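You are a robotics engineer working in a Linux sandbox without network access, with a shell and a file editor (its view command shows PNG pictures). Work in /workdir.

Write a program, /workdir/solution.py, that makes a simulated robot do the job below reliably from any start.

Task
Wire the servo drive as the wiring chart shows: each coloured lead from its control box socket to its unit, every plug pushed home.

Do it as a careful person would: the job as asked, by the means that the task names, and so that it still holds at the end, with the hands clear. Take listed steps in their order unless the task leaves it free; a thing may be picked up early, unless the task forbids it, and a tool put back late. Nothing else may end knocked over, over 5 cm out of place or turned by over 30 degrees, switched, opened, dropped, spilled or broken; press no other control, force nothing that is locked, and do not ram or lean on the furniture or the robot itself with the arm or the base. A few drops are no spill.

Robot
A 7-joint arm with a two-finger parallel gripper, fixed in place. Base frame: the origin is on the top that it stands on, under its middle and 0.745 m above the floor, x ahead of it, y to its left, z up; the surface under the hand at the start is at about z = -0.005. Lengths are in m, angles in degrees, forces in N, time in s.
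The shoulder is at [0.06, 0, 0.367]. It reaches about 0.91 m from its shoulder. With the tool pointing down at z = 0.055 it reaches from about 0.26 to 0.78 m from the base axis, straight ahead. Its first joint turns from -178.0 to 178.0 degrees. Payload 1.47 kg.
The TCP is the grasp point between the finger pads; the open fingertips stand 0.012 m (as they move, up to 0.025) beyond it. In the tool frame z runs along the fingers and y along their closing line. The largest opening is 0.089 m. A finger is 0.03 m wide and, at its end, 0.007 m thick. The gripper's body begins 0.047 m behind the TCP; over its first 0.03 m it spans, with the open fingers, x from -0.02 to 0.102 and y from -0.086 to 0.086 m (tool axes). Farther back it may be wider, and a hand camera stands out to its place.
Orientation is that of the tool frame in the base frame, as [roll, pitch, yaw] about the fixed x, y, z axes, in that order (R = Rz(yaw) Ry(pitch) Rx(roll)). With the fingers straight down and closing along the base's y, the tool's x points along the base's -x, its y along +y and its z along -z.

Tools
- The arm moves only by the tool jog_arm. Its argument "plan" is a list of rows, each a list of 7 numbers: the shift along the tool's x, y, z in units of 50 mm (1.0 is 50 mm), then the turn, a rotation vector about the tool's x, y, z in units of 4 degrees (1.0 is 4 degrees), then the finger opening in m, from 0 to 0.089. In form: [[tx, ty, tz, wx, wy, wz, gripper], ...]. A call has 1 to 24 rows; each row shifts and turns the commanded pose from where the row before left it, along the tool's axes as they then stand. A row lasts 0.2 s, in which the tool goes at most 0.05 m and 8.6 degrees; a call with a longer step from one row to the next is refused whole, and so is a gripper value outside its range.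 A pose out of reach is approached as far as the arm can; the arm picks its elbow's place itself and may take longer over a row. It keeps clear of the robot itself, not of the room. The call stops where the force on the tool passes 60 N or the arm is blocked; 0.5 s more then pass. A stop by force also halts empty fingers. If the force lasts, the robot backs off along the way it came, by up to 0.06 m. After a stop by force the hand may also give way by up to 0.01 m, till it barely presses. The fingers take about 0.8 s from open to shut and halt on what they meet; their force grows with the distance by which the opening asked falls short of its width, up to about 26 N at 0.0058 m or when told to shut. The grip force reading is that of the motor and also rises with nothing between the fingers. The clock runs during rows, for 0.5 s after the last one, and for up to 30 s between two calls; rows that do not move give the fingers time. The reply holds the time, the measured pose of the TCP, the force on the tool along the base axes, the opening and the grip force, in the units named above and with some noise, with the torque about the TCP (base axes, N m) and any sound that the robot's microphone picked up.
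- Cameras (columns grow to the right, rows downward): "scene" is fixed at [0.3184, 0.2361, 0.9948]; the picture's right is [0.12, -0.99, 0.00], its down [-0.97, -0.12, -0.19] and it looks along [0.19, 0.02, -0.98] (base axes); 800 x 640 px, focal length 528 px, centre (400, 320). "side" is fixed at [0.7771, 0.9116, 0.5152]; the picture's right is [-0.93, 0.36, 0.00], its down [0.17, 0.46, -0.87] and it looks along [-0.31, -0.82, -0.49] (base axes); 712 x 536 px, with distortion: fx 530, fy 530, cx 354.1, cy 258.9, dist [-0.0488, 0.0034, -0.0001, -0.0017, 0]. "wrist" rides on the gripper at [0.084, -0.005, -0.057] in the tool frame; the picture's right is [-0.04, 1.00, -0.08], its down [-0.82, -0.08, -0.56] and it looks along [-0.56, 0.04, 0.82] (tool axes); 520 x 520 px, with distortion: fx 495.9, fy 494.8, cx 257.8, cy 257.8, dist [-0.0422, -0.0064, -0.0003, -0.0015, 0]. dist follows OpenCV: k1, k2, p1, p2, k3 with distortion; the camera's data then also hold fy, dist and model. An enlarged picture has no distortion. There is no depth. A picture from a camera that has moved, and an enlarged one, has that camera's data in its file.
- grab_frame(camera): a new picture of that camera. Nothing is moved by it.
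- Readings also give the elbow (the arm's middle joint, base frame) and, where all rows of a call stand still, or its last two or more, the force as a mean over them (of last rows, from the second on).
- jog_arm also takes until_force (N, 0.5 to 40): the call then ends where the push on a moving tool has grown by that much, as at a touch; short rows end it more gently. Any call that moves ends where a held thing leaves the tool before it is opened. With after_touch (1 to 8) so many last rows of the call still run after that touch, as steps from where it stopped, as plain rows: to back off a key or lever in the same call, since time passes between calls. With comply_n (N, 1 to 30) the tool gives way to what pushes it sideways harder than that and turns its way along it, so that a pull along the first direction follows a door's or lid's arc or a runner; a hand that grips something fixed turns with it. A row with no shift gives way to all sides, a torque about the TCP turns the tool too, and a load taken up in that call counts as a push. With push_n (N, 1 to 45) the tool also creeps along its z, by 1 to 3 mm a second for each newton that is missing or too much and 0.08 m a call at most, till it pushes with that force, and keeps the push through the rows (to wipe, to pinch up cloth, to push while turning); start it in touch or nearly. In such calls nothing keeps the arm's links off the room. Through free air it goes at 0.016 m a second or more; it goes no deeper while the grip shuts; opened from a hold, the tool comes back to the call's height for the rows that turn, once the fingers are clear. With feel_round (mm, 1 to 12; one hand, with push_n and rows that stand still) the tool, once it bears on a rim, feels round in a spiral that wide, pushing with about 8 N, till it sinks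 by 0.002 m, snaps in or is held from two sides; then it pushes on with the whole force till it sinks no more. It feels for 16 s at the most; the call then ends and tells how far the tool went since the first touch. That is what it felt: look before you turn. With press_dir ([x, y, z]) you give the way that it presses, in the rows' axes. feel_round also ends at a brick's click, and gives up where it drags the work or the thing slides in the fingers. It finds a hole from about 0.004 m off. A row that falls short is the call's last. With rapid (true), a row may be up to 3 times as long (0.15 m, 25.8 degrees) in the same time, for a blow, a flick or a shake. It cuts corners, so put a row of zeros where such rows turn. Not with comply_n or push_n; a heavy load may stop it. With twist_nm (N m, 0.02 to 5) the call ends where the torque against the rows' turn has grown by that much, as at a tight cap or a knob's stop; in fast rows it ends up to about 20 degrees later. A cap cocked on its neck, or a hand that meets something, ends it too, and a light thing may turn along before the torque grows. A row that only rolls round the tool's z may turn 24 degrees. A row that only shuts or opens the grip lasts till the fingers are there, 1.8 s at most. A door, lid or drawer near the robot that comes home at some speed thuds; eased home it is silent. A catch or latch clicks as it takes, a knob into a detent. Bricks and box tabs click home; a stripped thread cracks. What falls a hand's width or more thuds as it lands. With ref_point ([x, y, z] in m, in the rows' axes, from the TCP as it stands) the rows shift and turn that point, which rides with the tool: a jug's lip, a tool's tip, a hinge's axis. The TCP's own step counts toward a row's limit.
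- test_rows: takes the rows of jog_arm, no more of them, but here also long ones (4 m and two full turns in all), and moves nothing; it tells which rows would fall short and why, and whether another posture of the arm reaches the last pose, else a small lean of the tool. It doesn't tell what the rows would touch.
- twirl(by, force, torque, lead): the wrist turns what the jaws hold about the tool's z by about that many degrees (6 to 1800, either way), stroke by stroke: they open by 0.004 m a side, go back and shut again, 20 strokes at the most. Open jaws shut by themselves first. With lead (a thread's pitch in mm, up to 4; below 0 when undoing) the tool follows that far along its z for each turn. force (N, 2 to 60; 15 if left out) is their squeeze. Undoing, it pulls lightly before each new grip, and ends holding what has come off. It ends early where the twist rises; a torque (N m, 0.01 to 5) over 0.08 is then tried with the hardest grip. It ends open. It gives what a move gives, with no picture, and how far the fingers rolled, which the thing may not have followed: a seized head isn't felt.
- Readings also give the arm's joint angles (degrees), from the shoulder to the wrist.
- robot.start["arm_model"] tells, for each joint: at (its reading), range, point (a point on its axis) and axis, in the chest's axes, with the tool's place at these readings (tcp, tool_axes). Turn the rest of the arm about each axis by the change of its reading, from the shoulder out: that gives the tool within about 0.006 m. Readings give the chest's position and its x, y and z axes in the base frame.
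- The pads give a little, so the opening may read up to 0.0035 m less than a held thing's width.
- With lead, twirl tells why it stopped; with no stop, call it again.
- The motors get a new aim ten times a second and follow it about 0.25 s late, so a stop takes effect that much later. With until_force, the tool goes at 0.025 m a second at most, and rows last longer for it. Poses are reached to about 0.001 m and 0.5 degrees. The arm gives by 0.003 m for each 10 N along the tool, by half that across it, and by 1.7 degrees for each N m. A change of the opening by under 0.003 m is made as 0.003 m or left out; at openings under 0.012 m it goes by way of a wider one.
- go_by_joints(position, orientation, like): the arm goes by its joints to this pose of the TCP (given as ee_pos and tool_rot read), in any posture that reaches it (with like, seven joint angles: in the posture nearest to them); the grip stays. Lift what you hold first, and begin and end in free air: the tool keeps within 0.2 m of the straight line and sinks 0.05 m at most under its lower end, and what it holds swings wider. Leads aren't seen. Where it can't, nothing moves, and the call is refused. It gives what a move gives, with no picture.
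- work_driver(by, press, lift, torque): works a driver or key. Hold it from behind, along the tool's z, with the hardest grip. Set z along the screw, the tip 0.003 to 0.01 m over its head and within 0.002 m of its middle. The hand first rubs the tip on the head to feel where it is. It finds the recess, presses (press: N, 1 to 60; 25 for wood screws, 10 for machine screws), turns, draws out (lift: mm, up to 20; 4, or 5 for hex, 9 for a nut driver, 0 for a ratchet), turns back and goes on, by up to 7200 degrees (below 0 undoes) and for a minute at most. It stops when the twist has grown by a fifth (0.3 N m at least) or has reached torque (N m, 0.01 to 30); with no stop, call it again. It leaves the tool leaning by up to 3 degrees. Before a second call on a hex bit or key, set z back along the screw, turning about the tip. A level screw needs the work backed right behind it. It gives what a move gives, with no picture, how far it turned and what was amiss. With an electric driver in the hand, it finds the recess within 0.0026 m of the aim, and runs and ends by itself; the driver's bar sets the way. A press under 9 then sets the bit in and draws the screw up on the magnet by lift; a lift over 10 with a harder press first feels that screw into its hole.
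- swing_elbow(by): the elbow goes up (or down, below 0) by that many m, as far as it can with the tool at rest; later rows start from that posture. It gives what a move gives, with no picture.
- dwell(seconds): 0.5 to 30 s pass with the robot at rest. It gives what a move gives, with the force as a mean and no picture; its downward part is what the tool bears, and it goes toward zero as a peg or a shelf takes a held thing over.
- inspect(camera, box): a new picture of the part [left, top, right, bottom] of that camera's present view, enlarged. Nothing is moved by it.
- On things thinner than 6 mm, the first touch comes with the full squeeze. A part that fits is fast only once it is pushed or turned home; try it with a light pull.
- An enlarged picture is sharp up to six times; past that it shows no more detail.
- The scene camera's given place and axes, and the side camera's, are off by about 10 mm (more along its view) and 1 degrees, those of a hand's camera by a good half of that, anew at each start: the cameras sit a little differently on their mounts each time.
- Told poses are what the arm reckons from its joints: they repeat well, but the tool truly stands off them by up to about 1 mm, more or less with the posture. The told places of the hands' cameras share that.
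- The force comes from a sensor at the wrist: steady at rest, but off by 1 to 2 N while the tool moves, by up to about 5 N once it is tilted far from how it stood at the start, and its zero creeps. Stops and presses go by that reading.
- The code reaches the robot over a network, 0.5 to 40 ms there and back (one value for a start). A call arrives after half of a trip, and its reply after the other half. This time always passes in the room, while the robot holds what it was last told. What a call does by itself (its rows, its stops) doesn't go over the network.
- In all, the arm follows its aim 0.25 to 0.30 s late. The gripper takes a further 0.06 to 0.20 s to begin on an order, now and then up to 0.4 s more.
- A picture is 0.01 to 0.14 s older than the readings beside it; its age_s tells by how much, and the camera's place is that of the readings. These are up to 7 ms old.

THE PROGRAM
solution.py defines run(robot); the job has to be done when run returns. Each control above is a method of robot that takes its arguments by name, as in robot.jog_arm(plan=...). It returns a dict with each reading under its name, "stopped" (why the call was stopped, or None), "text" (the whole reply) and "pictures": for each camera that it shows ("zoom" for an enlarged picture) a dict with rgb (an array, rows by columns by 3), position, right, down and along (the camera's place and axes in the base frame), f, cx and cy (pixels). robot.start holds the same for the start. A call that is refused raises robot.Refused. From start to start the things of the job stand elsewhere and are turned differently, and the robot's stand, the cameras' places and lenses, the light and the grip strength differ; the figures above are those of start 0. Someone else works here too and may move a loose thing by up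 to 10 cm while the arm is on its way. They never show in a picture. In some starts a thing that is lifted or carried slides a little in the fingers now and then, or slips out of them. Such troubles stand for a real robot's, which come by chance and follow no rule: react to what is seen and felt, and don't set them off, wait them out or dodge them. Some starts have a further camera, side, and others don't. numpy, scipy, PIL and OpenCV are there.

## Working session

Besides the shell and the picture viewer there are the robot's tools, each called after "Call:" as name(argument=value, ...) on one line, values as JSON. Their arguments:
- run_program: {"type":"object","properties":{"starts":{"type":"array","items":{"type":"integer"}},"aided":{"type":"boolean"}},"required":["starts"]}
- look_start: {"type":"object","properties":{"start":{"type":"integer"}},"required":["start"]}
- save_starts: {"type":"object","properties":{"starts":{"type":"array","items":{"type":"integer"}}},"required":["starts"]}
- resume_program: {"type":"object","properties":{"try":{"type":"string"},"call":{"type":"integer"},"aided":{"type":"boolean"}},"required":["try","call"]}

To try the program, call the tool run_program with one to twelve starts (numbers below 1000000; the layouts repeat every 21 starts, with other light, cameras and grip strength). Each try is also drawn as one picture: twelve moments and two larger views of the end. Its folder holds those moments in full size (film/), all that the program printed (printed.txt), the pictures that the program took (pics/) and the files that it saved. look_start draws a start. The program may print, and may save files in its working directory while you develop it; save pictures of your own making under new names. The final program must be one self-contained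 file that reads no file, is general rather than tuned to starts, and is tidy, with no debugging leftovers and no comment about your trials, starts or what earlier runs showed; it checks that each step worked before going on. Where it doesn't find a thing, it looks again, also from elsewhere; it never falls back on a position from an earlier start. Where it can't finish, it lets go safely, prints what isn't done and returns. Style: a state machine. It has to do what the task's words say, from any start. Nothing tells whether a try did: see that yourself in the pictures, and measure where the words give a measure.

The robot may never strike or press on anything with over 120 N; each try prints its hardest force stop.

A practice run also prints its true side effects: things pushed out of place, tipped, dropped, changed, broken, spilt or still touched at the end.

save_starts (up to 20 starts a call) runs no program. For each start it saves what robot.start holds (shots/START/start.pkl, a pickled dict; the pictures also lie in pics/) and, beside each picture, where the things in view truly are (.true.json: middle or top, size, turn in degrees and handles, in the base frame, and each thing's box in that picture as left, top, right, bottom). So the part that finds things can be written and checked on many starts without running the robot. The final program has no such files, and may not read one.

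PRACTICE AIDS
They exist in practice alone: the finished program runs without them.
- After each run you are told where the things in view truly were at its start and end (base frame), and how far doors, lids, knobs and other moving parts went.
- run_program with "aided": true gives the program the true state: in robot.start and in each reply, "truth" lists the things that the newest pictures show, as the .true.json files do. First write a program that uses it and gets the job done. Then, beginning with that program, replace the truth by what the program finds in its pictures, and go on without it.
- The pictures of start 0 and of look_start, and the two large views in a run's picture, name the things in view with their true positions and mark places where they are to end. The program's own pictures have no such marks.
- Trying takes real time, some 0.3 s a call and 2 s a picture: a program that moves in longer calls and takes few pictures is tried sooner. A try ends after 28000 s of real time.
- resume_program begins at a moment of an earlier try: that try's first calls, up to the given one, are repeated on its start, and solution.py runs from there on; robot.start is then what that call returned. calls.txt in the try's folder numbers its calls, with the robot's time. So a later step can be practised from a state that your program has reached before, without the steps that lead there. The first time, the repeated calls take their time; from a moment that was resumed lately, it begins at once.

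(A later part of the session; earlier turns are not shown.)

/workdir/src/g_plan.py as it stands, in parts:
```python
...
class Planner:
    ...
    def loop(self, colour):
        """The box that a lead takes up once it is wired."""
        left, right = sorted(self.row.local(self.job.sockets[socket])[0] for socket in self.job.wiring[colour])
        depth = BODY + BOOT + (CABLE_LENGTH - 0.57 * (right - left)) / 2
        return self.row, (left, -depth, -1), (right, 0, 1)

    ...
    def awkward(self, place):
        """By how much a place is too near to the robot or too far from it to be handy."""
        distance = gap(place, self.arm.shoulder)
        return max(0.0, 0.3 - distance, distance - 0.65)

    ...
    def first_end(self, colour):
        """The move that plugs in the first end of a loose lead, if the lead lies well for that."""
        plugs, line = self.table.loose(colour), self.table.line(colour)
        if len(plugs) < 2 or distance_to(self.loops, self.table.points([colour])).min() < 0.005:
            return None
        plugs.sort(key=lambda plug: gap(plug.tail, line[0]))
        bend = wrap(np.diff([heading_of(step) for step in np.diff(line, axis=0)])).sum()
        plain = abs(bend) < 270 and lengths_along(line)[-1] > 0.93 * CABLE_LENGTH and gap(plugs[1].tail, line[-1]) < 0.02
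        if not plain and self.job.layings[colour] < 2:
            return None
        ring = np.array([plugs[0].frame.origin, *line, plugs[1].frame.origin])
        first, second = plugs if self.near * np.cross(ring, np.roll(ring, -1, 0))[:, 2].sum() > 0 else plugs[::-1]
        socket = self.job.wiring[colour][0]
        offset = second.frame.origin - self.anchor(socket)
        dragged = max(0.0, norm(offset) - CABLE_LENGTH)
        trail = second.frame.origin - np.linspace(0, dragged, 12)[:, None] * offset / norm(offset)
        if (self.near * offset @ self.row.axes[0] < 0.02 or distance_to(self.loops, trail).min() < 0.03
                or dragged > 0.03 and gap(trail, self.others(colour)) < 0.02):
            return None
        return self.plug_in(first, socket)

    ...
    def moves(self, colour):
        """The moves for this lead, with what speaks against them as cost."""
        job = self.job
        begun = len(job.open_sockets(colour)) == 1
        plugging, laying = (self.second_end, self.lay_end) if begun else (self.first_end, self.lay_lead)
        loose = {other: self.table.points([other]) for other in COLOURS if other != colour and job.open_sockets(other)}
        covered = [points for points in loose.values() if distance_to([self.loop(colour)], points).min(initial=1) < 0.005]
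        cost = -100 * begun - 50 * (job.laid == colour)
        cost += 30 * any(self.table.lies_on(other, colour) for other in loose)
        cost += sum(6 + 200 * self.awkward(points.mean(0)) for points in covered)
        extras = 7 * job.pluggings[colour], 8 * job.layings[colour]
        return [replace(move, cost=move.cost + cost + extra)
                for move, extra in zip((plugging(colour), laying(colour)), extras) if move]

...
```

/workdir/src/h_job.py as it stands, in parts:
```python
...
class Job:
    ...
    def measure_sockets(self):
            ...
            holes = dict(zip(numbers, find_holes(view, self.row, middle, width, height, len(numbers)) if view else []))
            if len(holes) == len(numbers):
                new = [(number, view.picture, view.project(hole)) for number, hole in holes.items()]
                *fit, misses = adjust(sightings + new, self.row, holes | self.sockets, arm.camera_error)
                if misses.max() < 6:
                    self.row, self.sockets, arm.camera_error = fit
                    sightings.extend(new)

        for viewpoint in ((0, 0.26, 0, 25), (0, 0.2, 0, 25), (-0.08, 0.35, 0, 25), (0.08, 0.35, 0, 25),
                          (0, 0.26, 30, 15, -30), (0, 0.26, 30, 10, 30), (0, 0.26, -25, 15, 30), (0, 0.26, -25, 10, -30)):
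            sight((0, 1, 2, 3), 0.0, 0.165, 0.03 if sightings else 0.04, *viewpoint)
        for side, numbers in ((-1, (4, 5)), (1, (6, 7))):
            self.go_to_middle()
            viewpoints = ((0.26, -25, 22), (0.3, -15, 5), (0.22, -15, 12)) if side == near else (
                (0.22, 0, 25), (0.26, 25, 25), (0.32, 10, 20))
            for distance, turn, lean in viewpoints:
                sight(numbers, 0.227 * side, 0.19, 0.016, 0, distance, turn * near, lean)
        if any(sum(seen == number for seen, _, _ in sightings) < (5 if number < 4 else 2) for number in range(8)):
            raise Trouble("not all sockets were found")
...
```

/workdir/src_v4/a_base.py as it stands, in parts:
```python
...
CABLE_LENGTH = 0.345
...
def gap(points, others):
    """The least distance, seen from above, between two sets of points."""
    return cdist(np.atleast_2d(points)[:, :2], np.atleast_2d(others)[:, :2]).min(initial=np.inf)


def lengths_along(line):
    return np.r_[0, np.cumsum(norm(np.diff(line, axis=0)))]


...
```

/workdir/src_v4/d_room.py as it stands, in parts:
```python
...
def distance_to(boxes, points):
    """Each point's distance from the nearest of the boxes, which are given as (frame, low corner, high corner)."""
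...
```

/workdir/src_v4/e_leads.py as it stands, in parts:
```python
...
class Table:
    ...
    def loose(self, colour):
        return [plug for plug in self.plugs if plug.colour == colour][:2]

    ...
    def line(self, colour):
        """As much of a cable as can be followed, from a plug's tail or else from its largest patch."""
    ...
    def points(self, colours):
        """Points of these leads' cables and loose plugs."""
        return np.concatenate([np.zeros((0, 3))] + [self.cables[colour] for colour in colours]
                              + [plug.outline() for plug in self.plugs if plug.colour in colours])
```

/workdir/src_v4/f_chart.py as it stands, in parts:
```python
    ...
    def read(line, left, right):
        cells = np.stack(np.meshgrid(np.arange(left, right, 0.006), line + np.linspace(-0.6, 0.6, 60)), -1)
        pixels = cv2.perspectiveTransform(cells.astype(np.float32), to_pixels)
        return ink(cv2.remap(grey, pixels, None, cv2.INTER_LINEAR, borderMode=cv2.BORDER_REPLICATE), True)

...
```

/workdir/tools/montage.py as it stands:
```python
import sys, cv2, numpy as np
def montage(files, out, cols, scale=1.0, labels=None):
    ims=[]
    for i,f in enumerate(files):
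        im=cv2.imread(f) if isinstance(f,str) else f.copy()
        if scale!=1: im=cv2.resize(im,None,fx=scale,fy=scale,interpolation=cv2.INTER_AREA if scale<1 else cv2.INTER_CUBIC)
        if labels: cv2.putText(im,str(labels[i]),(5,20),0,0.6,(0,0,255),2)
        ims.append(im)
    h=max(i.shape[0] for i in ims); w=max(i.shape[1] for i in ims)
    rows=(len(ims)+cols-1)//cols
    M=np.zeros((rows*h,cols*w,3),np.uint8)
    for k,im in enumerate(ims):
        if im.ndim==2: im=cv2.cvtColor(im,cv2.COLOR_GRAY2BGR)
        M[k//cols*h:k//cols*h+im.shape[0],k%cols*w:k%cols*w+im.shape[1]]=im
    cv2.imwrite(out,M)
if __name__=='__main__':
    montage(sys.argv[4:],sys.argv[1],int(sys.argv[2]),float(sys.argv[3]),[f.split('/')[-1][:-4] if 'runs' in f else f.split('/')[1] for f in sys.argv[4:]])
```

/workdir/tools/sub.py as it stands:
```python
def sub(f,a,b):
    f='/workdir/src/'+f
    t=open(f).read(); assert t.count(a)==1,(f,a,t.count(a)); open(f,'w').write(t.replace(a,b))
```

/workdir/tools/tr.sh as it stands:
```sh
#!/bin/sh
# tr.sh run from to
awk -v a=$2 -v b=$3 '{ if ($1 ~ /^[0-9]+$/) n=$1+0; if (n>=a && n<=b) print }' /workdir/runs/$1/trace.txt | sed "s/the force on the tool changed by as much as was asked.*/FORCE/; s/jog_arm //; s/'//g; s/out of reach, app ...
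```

```bash
cd /workdir && cat > /tmp/e.py <<'EOF'
exec(open('/workdir/tools/sub.py').read())
sub('g_plan.py','''        plain = abs(bend) < 270 and lengths_along(line)[-1] > 0.93 * CABLE_LENGTH and gap(plugs[1].tail, line[-1]) < 0.02
        if not plain and self.job.layings[colour] < 2:
''','''        whole = lengths_along(line)[-1] > 0.93 * CABLE_LENGTH and gap(plugs[1].tail, line[-1]) < 0.02
        if not (whole and abs(bend) < 270) and self.job.layings[colour] < 2:
''')
sub('g_plan.py','''        covered = [points for points in loose.values() if distance_to([self.loop(colour)], points).min(initial=1) < 0.005]
''','''        covered = [lead for lead in loose.values() if distance_to([self.loop(colour)], lead).min(initial=1) < 0.005]
''')
sub('g_plan.py','self.awkward(points.mean(0)) for points in covered','self.awkward(lead.mean(0)) for lead in covered')
sub('h_job.py','''        for viewpoint in ((0, 0.26, 0, 25), (0, 0.2, 0, 25), (-0.08, 0.35, 0, 25), (0.08, 0.35, 0, 25),
                          (0, 0.26, 30, 15, -30), (0, 0.26, 30, 10, 30), (0, 0.26, -25, 15, 30), (0, 0.26, -25, 10, -30)):
''','''        square_on = (0, 0.26, 0, 25), (0, 0.2, 0, 25), (-0.08, 0.35, 0, 25), (0.08, 0.35, 0, 25)
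        slanting = (0, 0.26, 30, 15, -30), (0, 0.26, 30, 10, 30), (0, 0.26, -25, 15, 30), (0, 0.26, -25, 10, -30)
        for viewpoint in square_on + slanting:
''')
EOF
python /tmp/e.py && tools/build.sh && python tools/montage.py /tmp/m.png 4 0.5 $(for s in 1 5 9 13 22 26 33 38; do ls shots/$s/pics/*scene.png | head -1; done)
```

```text
(no output)
```

View /tmp/m.png

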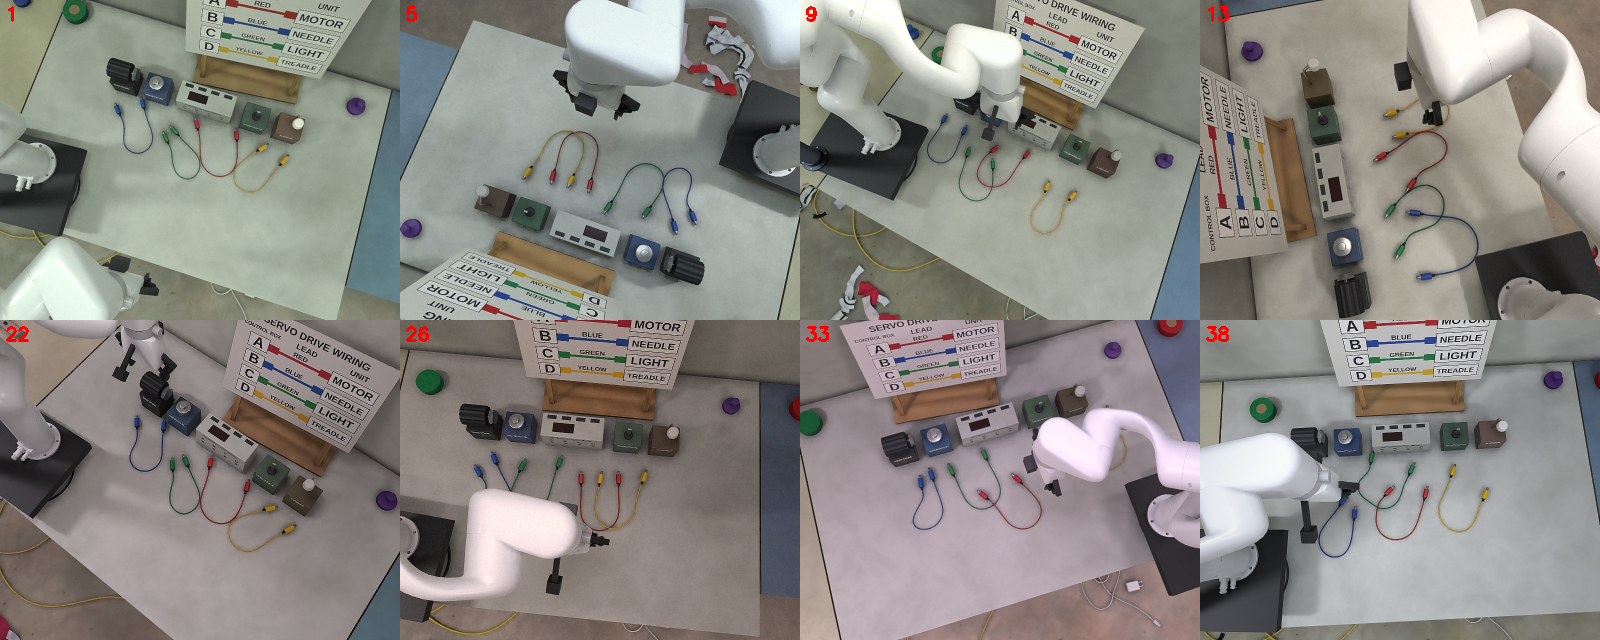

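Call:
run_program(starts=[105,106,107,108,109,110,111,112,113,114,115])

```text
start 105: the program ran to its end; ended at 938 s after 461 calls; force stops 0; side effects: none; picture: runs/025_start105/film.png
truly, at the start (base frame, m): red lead middle [0.375, 0.22, -0.001]; red plug middle [0.485, 0.279, 0.003], turned -88.0 degrees; red plug middle [0.461, 0.111, 0.003], turned -118.0 degrees; blue lead middle [0.518, 0.465, -0.003]; blue plug middle [0.638, 0.49, 0.003], turned -115.0 degrees; blue plug middle [0.571, 0.337, 0.003], turned -134.0 degrees; green lead middle [0.442, 0.286, -0.003]; green plug middle [0.561, 0.288, 0.003], turned -119.0 degrees; green plug middle [0.504, 0.183, 0.003], turned -119.0 degrees; yellow lead middle [0.33, 0.096, -0.003]; yellow plug middle [0.462, 0.047, 0.003], turned -133.0 degrees; yellow plug middle [0.335, 0.001, 0.003], turned -110.0 degrees
truly, at the end (base frame, m): red lead middle [0.62, 0.304, 0.023]; red plug middle [0.759, 0.332, 0.037], turned -129.0 degrees; red plug middle [0.62, 0.159, 0.038], turned -128.0 degrees; blue lead middle [0.564, 0.248, 0.015]; blue plug middle [0.687, 0.243, 0.037], turned -128.0 degrees; blue plug middle [0.594, 0.127, 0.037], turned -129.0 degrees; green lead middle [0.422, 0.04, 0.024]; green plug middle [0.568, 0.094, 0.037], turned -128.0 degrees; green plug middle [0.402, -0.112, 0.037], turned -128.0 degrees; yellow lead middle [0.43, 0.085, 0.014]; yellow plug middle [0.542, 0.062, 0.037], turned -128.0 degrees; yellow plug middle [0.474, -0.022, 0.037], turned -128.0 degrees; wiring chart middle [0.738, -0.015, 0.192], turned -135.0 degrees
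All four leads are wired.

start 106: the program ran to its end; ended at 1015 s after 503 calls; force stops 0; side effects: none; picture: runs/025_start106/film.png
truly, at the start (base frame, m): red lead middle [0.221, -0.541, -0.002]; red plug middle [0.323, -0.445, 0.004], turned -65.0 degrees; red plug middle [0.318, -0.588, 0.004], turned -72.0 degrees; blue lead middle [0.237, -0.256, -0.002]; blue plug middle [0.309, -0.166, 0.004], turned -52.0 degrees; blue plug middle [0.35, -0.244, 0.004], turned -62.0 degrees; green lead middle [0.191, -0.436, -0.002]; green plug middle [0.25, -0.351, 0.004], turned -52.0 degrees; green plug middle [0.284, -0.377, 0.004], turned -35.0 degrees; yellow lead middle [0.195, -0.67, -0.002]; yellow plug middle [0.296, -0.684, 0.004], turned -135.0 degrees; yellow plug middle [0.271, -0.765, 0.004], turned -120.0 degrees; wiring chart middle [0.539, -0.578, 0.21], turned -89.0 degrees
truly, at the end (base frame, m): red lead middle [0.26, -0.276, 0.026]; red plug middle [0.359, -0.174, 0.04], turned -94.0 degrees; red plug middle [0.345, -0.394, 0.039], turned -94.0 degrees; blue lead middle [0.247, -0.353, 0.017]; blue plug middle [0.351, -0.289, 0.04], turned -94.0 degrees; blue plug middle [0.342, -0.437, 0.039], turned -94.0 degrees; green lead middle [0.248, -0.603, 0.03]; green plug middle [0.339, -0.48, 0.039], turned -94.0 degrees; green plug middle [0.322, -0.742, 0.04], turned -95.0 degrees; yellow lead middle [0.23, -0.571, 0.018]; yellow plug middle [0.336, -0.524, 0.04], turned -94.0 degrees; yellow plug middle [0.329, -0.628, 0.04], turned -94.0 degrees; wiring chart middle [0.539, -0.578, 0.21], turned -89.0 degrees
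204 lay_out: the lead has caught on something
All four leads are wired.

start 107: the program ran to its end; ended at 1010 s after 500 calls; force stops 0; side effects: none; picture: runs/025_start107/film.png
truly, at the start (base frame, m): red lead middle [0.11, -0.507, 0.0]; red plug middle [0.212, -0.411, 0.004], turned -61.0 degrees; red plug middle [0.209, -0.582, 0.004], turned -98.0 degrees; blue lead middle [0.211, -0.15, -0.001]; blue plug middle [0.345, -0.12, 0.004], turned -118.0 degrees; blue plug middle [0.266, -0.248, 0.004], turned -91.0 degrees; green lead middle [0.187, -0.407, -0.001]; green plug middle [0.304, -0.386, 0.004], turned -107.0 degrees; green plug middle [0.275, -0.432, 0.004], turned -71.0 degrees; yellow lead middle [0.047, -0.637, -0.001]; yellow plug middle [0.164, -0.61, 0.004], turned -102.0 degrees; yellow plug middle [0.13, -0.72, 0.004], turned -120.0 degrees; wiring chart middle [0.549, -0.45, 0.212], turned -95.0 degrees
truly, at the end (base frame, m): red lead middle [0.249, -0.277, 0.024]; red plug middle [0.35, -0.177, 0.041], turned -96.0 degrees; red plug middle [0.331, -0.396, 0.041], turned -95.0 degrees; blue lead middle [0.234, -0.354, 0.017]; blue plug middle [0.34, -0.292, 0.041], turned -95.0 degrees; blue plug middle [0.328, -0.439, 0.041], turned -95.0 degrees; green lead middle [0.232, -0.608, 0.03]; green plug middle [0.324, -0.483, 0.041], turned -95.0 degrees; green plug middle [0.302, -0.745, 0.041], turned -95.0 degrees; yellow lead middle [0.214, -0.576, 0.019]; yellow plug middle [0.32, -0.526, 0.041], turned -95.0 degrees; yellow plug middle [0.312, -0.631, 0.041], turned -95.0 degrees; wiring chart middle [0.549, -0.45, 0.212], turned -95.0 degrees
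All four leads are wired.

start 108: the program ran to its end; ended at 874 s after 458 calls; force stops 0; side effects: none; picture: runs/025_start108/film.png
truly, at the start (base frame, m): red lead middle [0.234, -0.528, 0.003]; red plug middle [0.337, -0.466, 0.007], turned -87.0 degrees; red plug middle [0.341, -0.585, 0.007], turned -90.0 degrees; blue lead middle [0.222, -0.238, 0.001]; blue plug middle [0.319, -0.158, 0.007], turned -93.0 degrees; blue plug middle [0.319, -0.351, 0.007], turned -121.0 degrees; green lead middle [0.216, -0.48, 0.003]; green plug middle [0.32, -0.426, 0.007], turned -101.0 degrees; green plug middle [0.315, -0.562, 0.007], turned -97.0 degrees; yellow lead middle [0.145, -0.551, 0.004]; yellow plug middle [0.249, -0.502, 0.008], turned -108.0 degrees; yellow plug middle [0.236, -0.662, 0.007], turned -119.0 degrees; wiring chart middle [0.583, -0.422, 0.218], turned -91.0 degrees; binding reel middle [0.621, 0.003, 0.011], turned -138.0 degrees
truly, at the end (base frame, m): red lead middle [0.291, -0.248, 0.027]; red plug middle [0.387, -0.145, 0.044], turned -92.0 degrees; red plug middle [0.379, -0.364, 0.043], turned -93.0 degrees; blue lead middle [0.281, -0.331, 0.02]; blue plug middle [0.383, -0.26, 0.044], turned -92.0 degrees; blue plug middle [0.377, -0.408, 0.044], turned -93.0 degrees; green lead middle [0.29, -0.583, 0.033]; green plug middle [0.376, -0.452, 0.043], turned -93.0 degrees; green plug middle [0.366, -0.715, 0.044], turned -92.0 degrees; yellow lead middle [0.27, -0.555, 0.021]; yellow plug middle [0.374, -0.496, 0.044], turned -92.0 degrees; yellow plug middle [0.37, -0.6, 0.044], turned -92.0 degrees; wiring chart middle [0.583, -0.422, 0.218], turned -91.0 degrees
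All four leads are wired.

start 109: the program ran to its end; ended at 2044 s after 860 calls; force stops 0; side effects: none; picture: runs/025_start109/film.png
truly, at the start (base frame, m): red lead middle [0.315, 0.063, -0.005]; red plug middle [0.427, 0.106, -0.001], turned -99.0 degrees; red plug middle [0.406, -0.014, 0.0], turned -100.0 degrees; blue lead middle [0.505, 0.398, -0.006]; blue plug middle [0.601, 0.319, -0.001], turned -156.0 degrees; blue plug middle [0.522, 0.312, -0.001], turned -118.0 degrees; green lead middle [0.487, 0.181, -0.006]; green plug middle [0.611, 0.217, -0.001], turned -99.0 degrees; green plug middle [0.565, 0.123, -0.001], turned -77.0 degrees; yellow lead middle [0.287, -0.006, -0.005]; yellow plug middle [0.388, -0.07, -0.001], turned -152.0 degrees; yellow plug middle [0.282, -0.125, -0.001], turned -153.0 degrees; wiring chart middle [0.703, -0.075, 0.202], turned -135.0 degrees
truly, at the end (base frame, m): red lead middle [0.592, 0.192, 0.031]; red plug middle [0.726, 0.233, 0.033], turned -132.0 degrees; red plug middle [0.575, 0.07, 0.033], turned -134.0 degrees; blue lead middle [0.525, 0.162, 0.018]; blue plug middle [0.648, 0.149, 0.033], turned -132.0 degrees; blue plug middle [0.547, 0.04, 0.033], turned -133.0 degrees; green lead middle [0.386, -0.051, 0.032]; green plug middle [0.519, 0.009, 0.034], turned -132.0 degrees; green plug middle [0.339, -0.185, 0.033], turned -132.0 degrees; yellow lead middle [0.374, -0.003, 0.009]; yellow plug middle [0.491, -0.021, 0.033], turned -133.0 degrees; yellow plug middle [0.417, -0.101, 0.033], turned -132.0 degrees; wiring chart middle [0.703, -0.075, 0.202], turned -135.0 degrees
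236 carry: the lead has caught on something
x754 approach: the lead is not where it was, or can't be gripped
767 approach: the lead is not where it was, or can't be gripped
785 pick: the fingers met something
All four leads are wired.

start 110: the program ran to its end; ended at 714 s after 383 calls; force stops 0; side effects: none; picture: runs/025_start110/film.png
truly, at the start (base frame, m): red lead middle [0.244, -0.536, -0.006]; red plug middle [0.337, -0.459, -0.001], turned -80.0 degrees; red plug middle [0.358, -0.577, -0.001], turned -80.0 degrees; blue lead middle [0.235, -0.205, -0.006]; blue plug middle [0.298, -0.138, -0.001], turned -50.0 degrees; blue plug middle [0.353, -0.172, -0.001], turned -58.0 degrees; green lead middle [0.259, -0.309, -0.005]; green plug middle [0.341, -0.267, -0.001], turned -110.0 degrees; green plug middle [0.379, -0.383, -0.001], turned -107.0 degrees; yellow lead middle [0.26, -0.586, -0.005]; yellow plug middle [0.347, -0.52, -0.001], turned -93.0 degrees; yellow plug middle [0.379, -0.658, -0.001], turned -104.0 degrees; wiring chart middle [0.626, -0.467, 0.206], turned -85.0 degrees; binding reel middle [0.572, 0.106, 0.004], turned -138.0 degrees
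truly, at the end (base frame, m): red lead middle [0.316, -0.248, 0.019]; red plug middle [0.398, -0.132, 0.036], turned -85.0 degrees; red plug middle [0.416, -0.351, 0.036], turned -86.0 degrees; blue lead middle [0.314, -0.32, 0.012]; blue plug middle [0.408, -0.247, 0.036], turned -86.0 degrees; blue plug middle [0.419, -0.394, 0.035], turned -86.0 degrees; green lead middle [0.352, -0.576, 0.023]; green plug middle [0.423, -0.438, 0.036], turned -85.0 degrees; green plug middle [0.444, -0.7, 0.035], turned -86.0 degrees; yellow lead middle [0.329, -0.544, 0.013]; yellow plug middle [0.426, -0.481, 0.036], turned -85.0 degrees; yellow plug middle [0.435, -0.586, 0.035], turned -85.0 degrees; wiring chart middle [0.626, -0.467, 0.206], turned -85.0 degrees
All four leads are wired.

start 111: the program ran to its end; ended at 962 s after 472 calls; force stops 0; side effects: none; picture: runs/025_start111/film.png
truly, at the start (base frame, m): red lead middle [0.486, -0.396, -0.004]; red plug middle [0.507, -0.29, 0.0], turned -43.0 degrees; red plug middle [0.593, -0.338, 0.0], turned -36.0 degrees; blue lead middle [0.348, -0.092, -0.005]; blue plug middle [0.4, 0.008, 0.0], turned -73.0 degrees; blue plug middle [0.475, -0.095, 0.0], turned -51.0 degrees; green lead middle [0.557, -0.239, -0.001]; green plug middle [0.519, -0.189, 0.0], turned -51.0 degrees; green plug middle [0.599, -0.225, 0.0], turned -27.0 degrees; yellow lead middle [0.558, -0.448, -0.005]; yellow plug middle [0.533, -0.317, 0.0], turned -20.0 degrees; yellow plug middle [0.68, -0.401, 0.0], turned -36.0 degrees
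truly, at the end (base frame, m): red lead middle [0.371, -0.076, 0.018]; red plug middle [0.367, 0.066, 0.035], turned -49.0 degrees; red plug middle [0.513, -0.1, 0.035], turned -49.0 degrees; blue lead middle [0.416, -0.14, 0.012]; blue plug middle [0.443, -0.02, 0.035], turned -48.0 degrees; blue plug middle [0.541, -0.132, 0.035], turned -49.0 degrees; green lead middle [0.607, -0.294, 0.04]; green plug middle [0.569, -0.164, 0.036], turned -49.0 degrees; green plug middle [0.743, -0.362, 0.035], turned 131.0 degrees; yellow lead middle [0.556, -0.303, 0.013]; yellow plug middle [0.597, -0.195, 0.035], turned -49.0 degrees; yellow plug middle [0.667, -0.275, 0.035], turned -49.0 degrees; wiring chart middle [0.657, 0.047, 0.184], turned -45.0 degrees
All four leads are wired.

start 112: the program ran to its end; ended at 992 s after 475 calls; force stops 0; side effects: none; picture: runs/025_start112/film.png
truly, at the start (base frame, m): red lead middle [0.222, -0.476, -0.007]; red plug middle [0.329, -0.445, -0.002], turned -119.0 degrees; red plug middle [0.305, -0.577, -0.002], turned -101.0 degrees; blue lead middle [0.21, -0.134, -0.007]; blue plug middle [0.312, -0.152, -0.002], turned -138.0 degrees; blue plug middle [0.273, -0.238, -0.002], turned -121.0 degrees; green lead middle [0.246, -0.459, -0.006]; green plug middle [0.319, -0.353, -0.002], turned -64.0 degrees; green plug middle [0.367, -0.535, -0.002], turned -102.0 degrees; yellow lead middle [0.195, -0.594, -0.007]; yellow plug middle [0.313, -0.629, -0.002], turned -119.0 degrees; yellow plug middle [0.248, -0.67, -0.002], turned -107.0 degrees; wiring chart middle [0.601, -0.441, 0.182], turned -91.0 degrees
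truly, at the end (base frame, m): red lead middle [0.292, -0.228, 0.016]; red plug middle [0.382, -0.119, 0.033], turned -90.0 degrees; red plug middle [0.383, -0.341, 0.033], turned -90.0 degrees; blue lead middle [0.284, -0.306, 0.011]; blue plug middle [0.382, -0.233, 0.033], turned -90.0 degrees; blue plug middle [0.383, -0.383, 0.033], turned -90.0 degrees; green lead middle [0.304, -0.557, 0.022]; green plug middle [0.383, -0.424, 0.033], turned -90.0 degrees; green plug middle [0.385, -0.688, 0.033], turned -90.0 degrees; yellow lead middle [0.282, -0.518, 0.011]; yellow plug middle [0.384, -0.466, 0.033], turned -90.0 degrees; yellow plug middle [0.384, -0.573, 0.033], turned -90.0 degrees; wiring chart middle [0.601, -0.441, 0.182], turned -91.0 degrees
refused 208 go_by_joints it found no way there; nothing moved
All four leads are wired.

start 113: the program ran to its end; ended at 956 s after 463 calls; force stops 0; side effects: none; picture: runs/025_start113/film.png
truly, at the start (base frame, m): red lead middle [0.488, 0.174, 0.0]; red plug middle [0.588, 0.101, 0.004], turned -152.0 degrees; red plug middle [0.479, 0.059, 0.004], turned -159.0 degrees; blue lead middle [0.65, 0.276, -0.001]; blue plug middle [0.76, 0.28, 0.004], turned -125.0 degrees; blue plug middle [0.719, 0.166, 0.004], turned -124.0 degrees; green lead middle [0.531, 0.157, -0.001]; green plug middle [0.664, 0.165, 0.004], turned -116.0 degrees; green plug middle [0.579, 0.054, 0.004], turned -113.0 degrees; yellow lead middle [0.305, -0.187, -0.001]; yellow plug middle [0.433, -0.153, 0.004], turned -96.0 degrees; yellow plug middle [0.377, -0.274, 0.004], turned -104.0 degrees
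truly, at the end (base frame, m): red lead middle [0.688, 0.164, 0.019]; red plug middle [0.831, 0.164, 0.04], turned -140.0 degrees; red plug middle [0.661, 0.025, 0.04], turned -141.0 degrees; blue lead middle [0.623, 0.122, 0.018]; blue plug middle [0.742, 0.092, 0.04], turned -141.0 degrees; blue plug middle [0.628, -0.003, 0.04], turned -141.0 degrees; green lead middle [0.442, -0.05, 0.033]; green plug middle [0.594, -0.03, 0.04], turned -141.0 degrees; green plug middle [0.391, -0.197, 0.039], turned -141.0 degrees; yellow lead middle [0.455, -0.014, 0.022]; yellow plug middle [0.48, -0.124, 0.04], turned 39.0 degrees; yellow plug middle [0.561, -0.057, 0.04], turned 39.0 degrees; wiring chart middle [0.754, -0.137, 0.212], turned -140.0 degrees
All four leads are wired.

start 114: the program ran to its end; ended at 894 s after 454 calls; force stops 1, the hardest at 60 N; side effects: none; picture: runs/025_start114/film.png
truly, at the start (base frame, m): red lead middle [0.096, -0.408, -0.005]; red plug middle [0.187, -0.365, -0.001], turned -116.0 degrees; red plug middle [0.204, -0.49, -0.001], turned -106.0 degrees; blue lead middle [0.117, -0.174, -0.006]; blue plug middle [0.229, -0.135, -0.001], turned -97.0 degrees; blue plug middle [0.212, -0.23, -0.001], turned -90.0 degrees; green lead middle [0.026, -0.349, -0.006]; green plug middle [0.133, -0.28, -0.001], turned -85.0 degrees; green plug middle [0.124, -0.393, -0.001], turned -75.0 degrees; yellow lead middle [0.011, -0.635, -0.006]; yellow plug middle [0.113, -0.601, -0.001], turned -92.0 degrees; yellow plug middle [0.115, -0.697, -0.001], turned -110.0 degrees
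truly, at the end (base frame, m): red lead middle [0.175, -0.297, 0.016]; red plug middle [0.276, -0.193, 0.034], turned -97.0 degrees; red plug middle [0.252, -0.414, 0.034], turned -97.0 degrees; blue lead middle [0.157, -0.37, 0.012]; blue plug middle [0.264, -0.308, 0.034], turned -96.0 degrees; blue plug middle [0.247, -0.456, 0.034], turned -97.0 degrees; green lead middle [0.148, -0.621, 0.023]; green plug middle [0.242, -0.497, 0.034], turned -97.0 degrees; green plug middle [0.213, -0.76, 0.034], turned -97.0 degrees; yellow lead middle [0.131, -0.582, 0.012]; yellow plug middle [0.238, -0.539, 0.034], turned -96.0 degrees; yellow plug middle [0.226, -0.646, 0.034], turned -97.0 degrees; wiring chart middle [0.454, -0.455, 0.203], turned -97.0 degrees
All four leads are wired.

start 115: the program ran to its end; ended at 1057 s after 525 calls; force stops 0; side effects: none; picture: runs/025_start115/film.png
truly, at the start (base frame, m): red lead middle [0.672, 0.214, 0.001]; red plug middle [0.609, 0.317, 0.007], turned 2.0 degrees; red plug middle [0.729, 0.321, 0.007], turned 2.0 degrees; blue lead middle [0.306, 0.078, 0.001]; blue plug middle [0.183, 0.103, 0.007], turned 45.0 degrees; blue plug middle [0.293, 0.207, 0.007], turned 40.0 degrees; green lead middle [0.463, 0.126, 0.001]; green plug middle [0.392, 0.209, 0.007], turned 11.0 degrees; green plug middle [0.471, 0.242, 0.007], turned 13.0 degrees; yellow lead middle [0.804, -0.005, 0.001]; yellow plug middle [0.686, 0.048, 0.007], turned 50.0 degrees; yellow plug middle [0.838, 0.126, 0.007], turned 9.0 degrees
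truly, at the end (base frame, m): red lead middle [0.315, 0.209, 0.026]; red plug middle [0.213, 0.308, 0.044], turned -5.0 degrees; red plug middle [0.432, 0.293, 0.043], turned -4.0 degrees; blue lead middle [0.393, 0.195, 0.02]; blue plug middle [0.328, 0.3, 0.043], turned -4.0 degrees; blue plug middle [0.476, 0.29, 0.043], turned -4.0 degrees; green lead middle [0.645, 0.198, 0.029]; green plug middle [0.519, 0.287, 0.043], turned -5.0 degrees; green plug middle [0.782, 0.269, 0.044], turned -4.0 degrees; yellow lead middle [0.607, 0.177, 0.034]; yellow plug middle [0.667, 0.277, 0.043], turned 175.0 degrees; yellow plug middle [0.563, 0.284, 0.044], turned 175.0 degrees; wiring chart middle [0.535, 0.482, 0.202], turned -2.0 degrees
xxxAll four leads are wired.
```

```bash
cd /workdir; n=$(grep -m1 "passed its limit" runs/025_start114/trace.txt | awk '{print $1}'); echo $n; tools/tr.sh 025_start114 $((n-12)) $((n+5)) 300
```

```text
279
  267 grab_frame {camera: wrist} []
  268 {plan: 12} 504.4 [-0.0295, -0.2726, 0.3596] [159.8, -9.7, 177.2] F [-0.7, 0.0, -1.0] g 0.0887 q [-61, -25, -32, 130, -20, 93, 100] []
  269 grab_frame {camera: wrist} []
  270 {plan: 6} 506.2 [-0.0459, -0.4193, 0.3751] [-179.9, -10.2, 173.7] F [-0.7, 0.5, 0.1] g 0.0887 q [-59, -12, -37, 119, -18, 71, 97] []
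  271 grab_frame {camera: wrist} []
MOVES [(red, 4, -80.6), (red, None, -84.0)]
MOVES [(green, None, np.float64(40.3))]
STATE approach red None
  272 {plan: 21} 514.7 [-0.0103, -0.3651, 0.0923] [-179.8, 0.0, -76.4] F [-0.2, 0.2, -0.2] g 0.0596 q [-58, 17, -38, 148, 31, 21, -47] []
  273 grab_frame {camera: wrist} []
STATE pick red None
  274 {plan: 5} 516.5 [-0.0108, -0.365, 0.0673] [179.8, 0.0, -78.1] F [-0.2, 0.0, 0.1] g 0.0184 q [-63, 22, -31, 146, 39, 18, -51] []
  275 {plan: 13, until_force: 4} 520.0 [-0.0108, -0.3658, 0.0189] [179.8, 0.0, -78.1] F [0.0, 0.4, 1.1] g 0.0184 q [-74, 32, -18, 142, 51, 12, -61] [stopped in row 13: FORCE
  276 {plan: 3} 521.2 [-0.011, -0.3656, 0.0186] [179.8, -0.3, -78.1] F [1.0, -0.3, 3.8] g 0.018 q [-74, 32, -17, 142, 51, 11, -62] []
  277 {plan: 3} 522.4 [-0.0118, -0.3656, 0.0185] [179.6, -0.3, -78.1] F [0.6, 0.1, 6.6] g 0.0184 q [-74, 32, -17, 142, 51, 11, -62] []
  278 {plan: 3} 523.5 [-0.0117, -0.3656, 0.0183] [179.5, -0.4, -78.2] F [0.1, 0.9, 9.7] g 0.0184 q [-74, 32, -17, 142, 51, 11, -62] []
  279 {plan: 3} 524.5 [-0.0106, -0.3637, 0.0156] [179.9, 0.1, -78.2] F [0.0, -0.1, 0.9] g 0.0032 q [-75, 32, -17, 142, 51, 11, -62] [stops so far: 1, the hardest at 60 N, stopped in row 1: the force on the tool passed its limit at 60 N (the readings are from after the stop); the c]
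STATE lay_out red None
  280 {plan: 1, until_force: 5.0} 525.4 [-0.0108, -0.3636, 0.022] [179.8, 0.0, -78.2] F [-0.2, 0.1, -0.3] g 0.0032 q [-73, 31, -19, 143, 50, 12, -61] [stops so far: 1, the hardest at 60 N]
  281 {plan: 3, until_force: 5.0} 528.0 [0.0382, -0.3759, 0.0273] [179.8, -0.1, -76.1] F [-0.3, 0.2, -0.3] g 0.0032 q [-65, 30, -20, 142, 48, 13, -53] [stops so far: 1, the hardest at 60 N]
  282 {plan: 5, until_force: 5.0} 532.1 [0.038, -0.3756, 0.1166] [179.7, -0.1, -76.2] F [-0.3, 0.1, -0.3] g 0.0032 q [-46, 12, -44, 148, 21, 24, -32] [stops so far: 1, the hardest at 60 N]
  283 {plan: 8, until_force: 5.0} 535.4 [0.0295, -0.4403, 0.1158] [179.9, 0.1, -29.7] F [-0.3, 0.1, -0.1] g 0.0032 q [-62, 21, -31, 134, 21, 29, -80] [stops so far: 1, the hardest at 60 N]
  284 {plan: 6, until_force: 5.0} 540.2 [-0.0207, -0.4489, 0.0221] [179.9, 0.0, -29.7] F [-0.2, 0.1, -0.2] g 0.0032 q [-78, 38, -18, 127, 34, 20, -95] [stops so far: 1, the hardest at 60 N]
```

```bash
cd /workdir && grep -E "^(STATE (lay_out|carry|recover)|TROUBLE|INSERT|OFF)" runs/025_start109/trace.txt | cut -c1-120; ls runs/025_start109/*.png; python tools/montage.py /tmp/m.png 4 0.7 runs/025_start109/plan*.png
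```

```text
STATE lay_out blue None
STATE carry blue 5
INSERT 113 blue 5 roll 25 first [  0.2 -11.9   0.1] end [ 0.4 -2.2  0.7  2.5 -0.2] max 29.1 snap
OFF blue 5 2.1
STATE carry blue 1
INSERT 148 blue 1 roll 0 first [ 0.  -9.9  0. ] end [-0.  -1.5  0.1 -1.9 -0.5] max 31.5 snap
OFF blue 1 -0.3
STATE carry red 4
INSERT 189 red 4 roll 0 first [ -0.4 -11.6  -0.6] end [-0.  -1.4 -0.1 -0.4 -0.7] max 26.7 snap
OFF red 4 -0.3
STATE lay_out red None
STATE carry red 0
TROUBLE the lead has caught on something
STATE recover red 0
STATE lay_out red None
STATE carry red 0
INSERT 307 red 0 roll 0 first [-0.4 -9.2 -1. ] end [ 0.2  1.7 -2.1 -0.3  0. ] max 28.2 snap
OFF red 0 1.3
STATE lay_out green None
STATE lay_out green None
STATE lay_out green None
STATE lay_out green None
STATE lay_out green None
STATE lay_out green None
STATE lay_out yellow None
STATE lay_out yellow None
STATE lay_out yellow None
STATE carry yellow 3
INSERT 564 yellow 3 roll 0 first [ -0.  -10.3  -0.1] end [ 0.  -1.1  0.4  1.8 -0.3] max 29.1 snap
OFF yellow 3 0.3
STATE carry yellow 6
INSERT 604 yellow 6 roll -25 first [ -0.5 -11.4  -0.3] end [-0.6 -1.7  0.1  0.4  0.7] max 31.2 snap
OFF yellow 6 1.1
STATE lay_out green None
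STATE lay_out green None
STATE lay_out green None
STATE lay_out green None
STATE carry green 2
INSERT 741 green 2 roll 0 first [ 0.1 -9.6 -0.3] end [ 0.1 -1.1  0.  -0.2 -0.1] max 30.9 snap
OFF green 2 -0.1
TROUBLE the lead is not where it was, or can't be gripped
STATE recover
TROUBLE the lead is not where it was, or can't be gripped
STATE recover
TROUBLE the fingers met something
STATE recover green 7
STATE carry green 7
INSERT 830 green 7 roll -25 first [ -0.4 -10.1  -0.9] end [-0.6 -0.8 -0.   0.8  0.4] max 29.3 snap
OFF green 7 1.5
OFF blue 5 0.3
OFF blue 1 0.3
OFF red 4 -0.1
OFF red 0 1.1
OFF yellow 3 0.5
OFF yellow 6 0.9
OFF green 2 -0.3
OFF green 7 1.7
runs/025_start109/film.png
runs/025_start109/plan0047.png
runs/025_start109/plan0057.png
runs/025_start109/plan0081.png
runs/025_start109/plan0124.png
runs/025_start109/plan0160.png
runs/025_start109/plan0200.png
runs/025_start109/plan0225.png
runs/025_start109/plan0250.png
runs/025_start109/plan0270.png
runs/025_start109/plan0319.png
runs/025_start109/plan0342.png
runs/025_start109/plan0366.png
runs/025_start109/plan0391.png
runs/025_start109/plan0416.png
runs/025_start109/plan0439.png
runs/025_start109/plan0461.png
runs/025_start109/plan0485.png
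runs/025_start109/plan0511.png
runs/025_start109/plan0534.png
runs/025_start109/plan0575.png
runs/025_start109/plan0615.png
runs/025_start109/plan0640.png
runs/025_start109/plan0665.png
runs/025_start109/plan0690.png
runs/025_start109/plan0713.png
runs/025_start109/plan0752.png
runs/025_start109/plan0765.png
runs/025_start109/plan0778.png
runs/025_start109/plan0798.png
runs/025_start109/side0237.png
runs/025_start109/side0754.png
runs/025_start109/side0767.png
runs/025_start109/side0786.png
```

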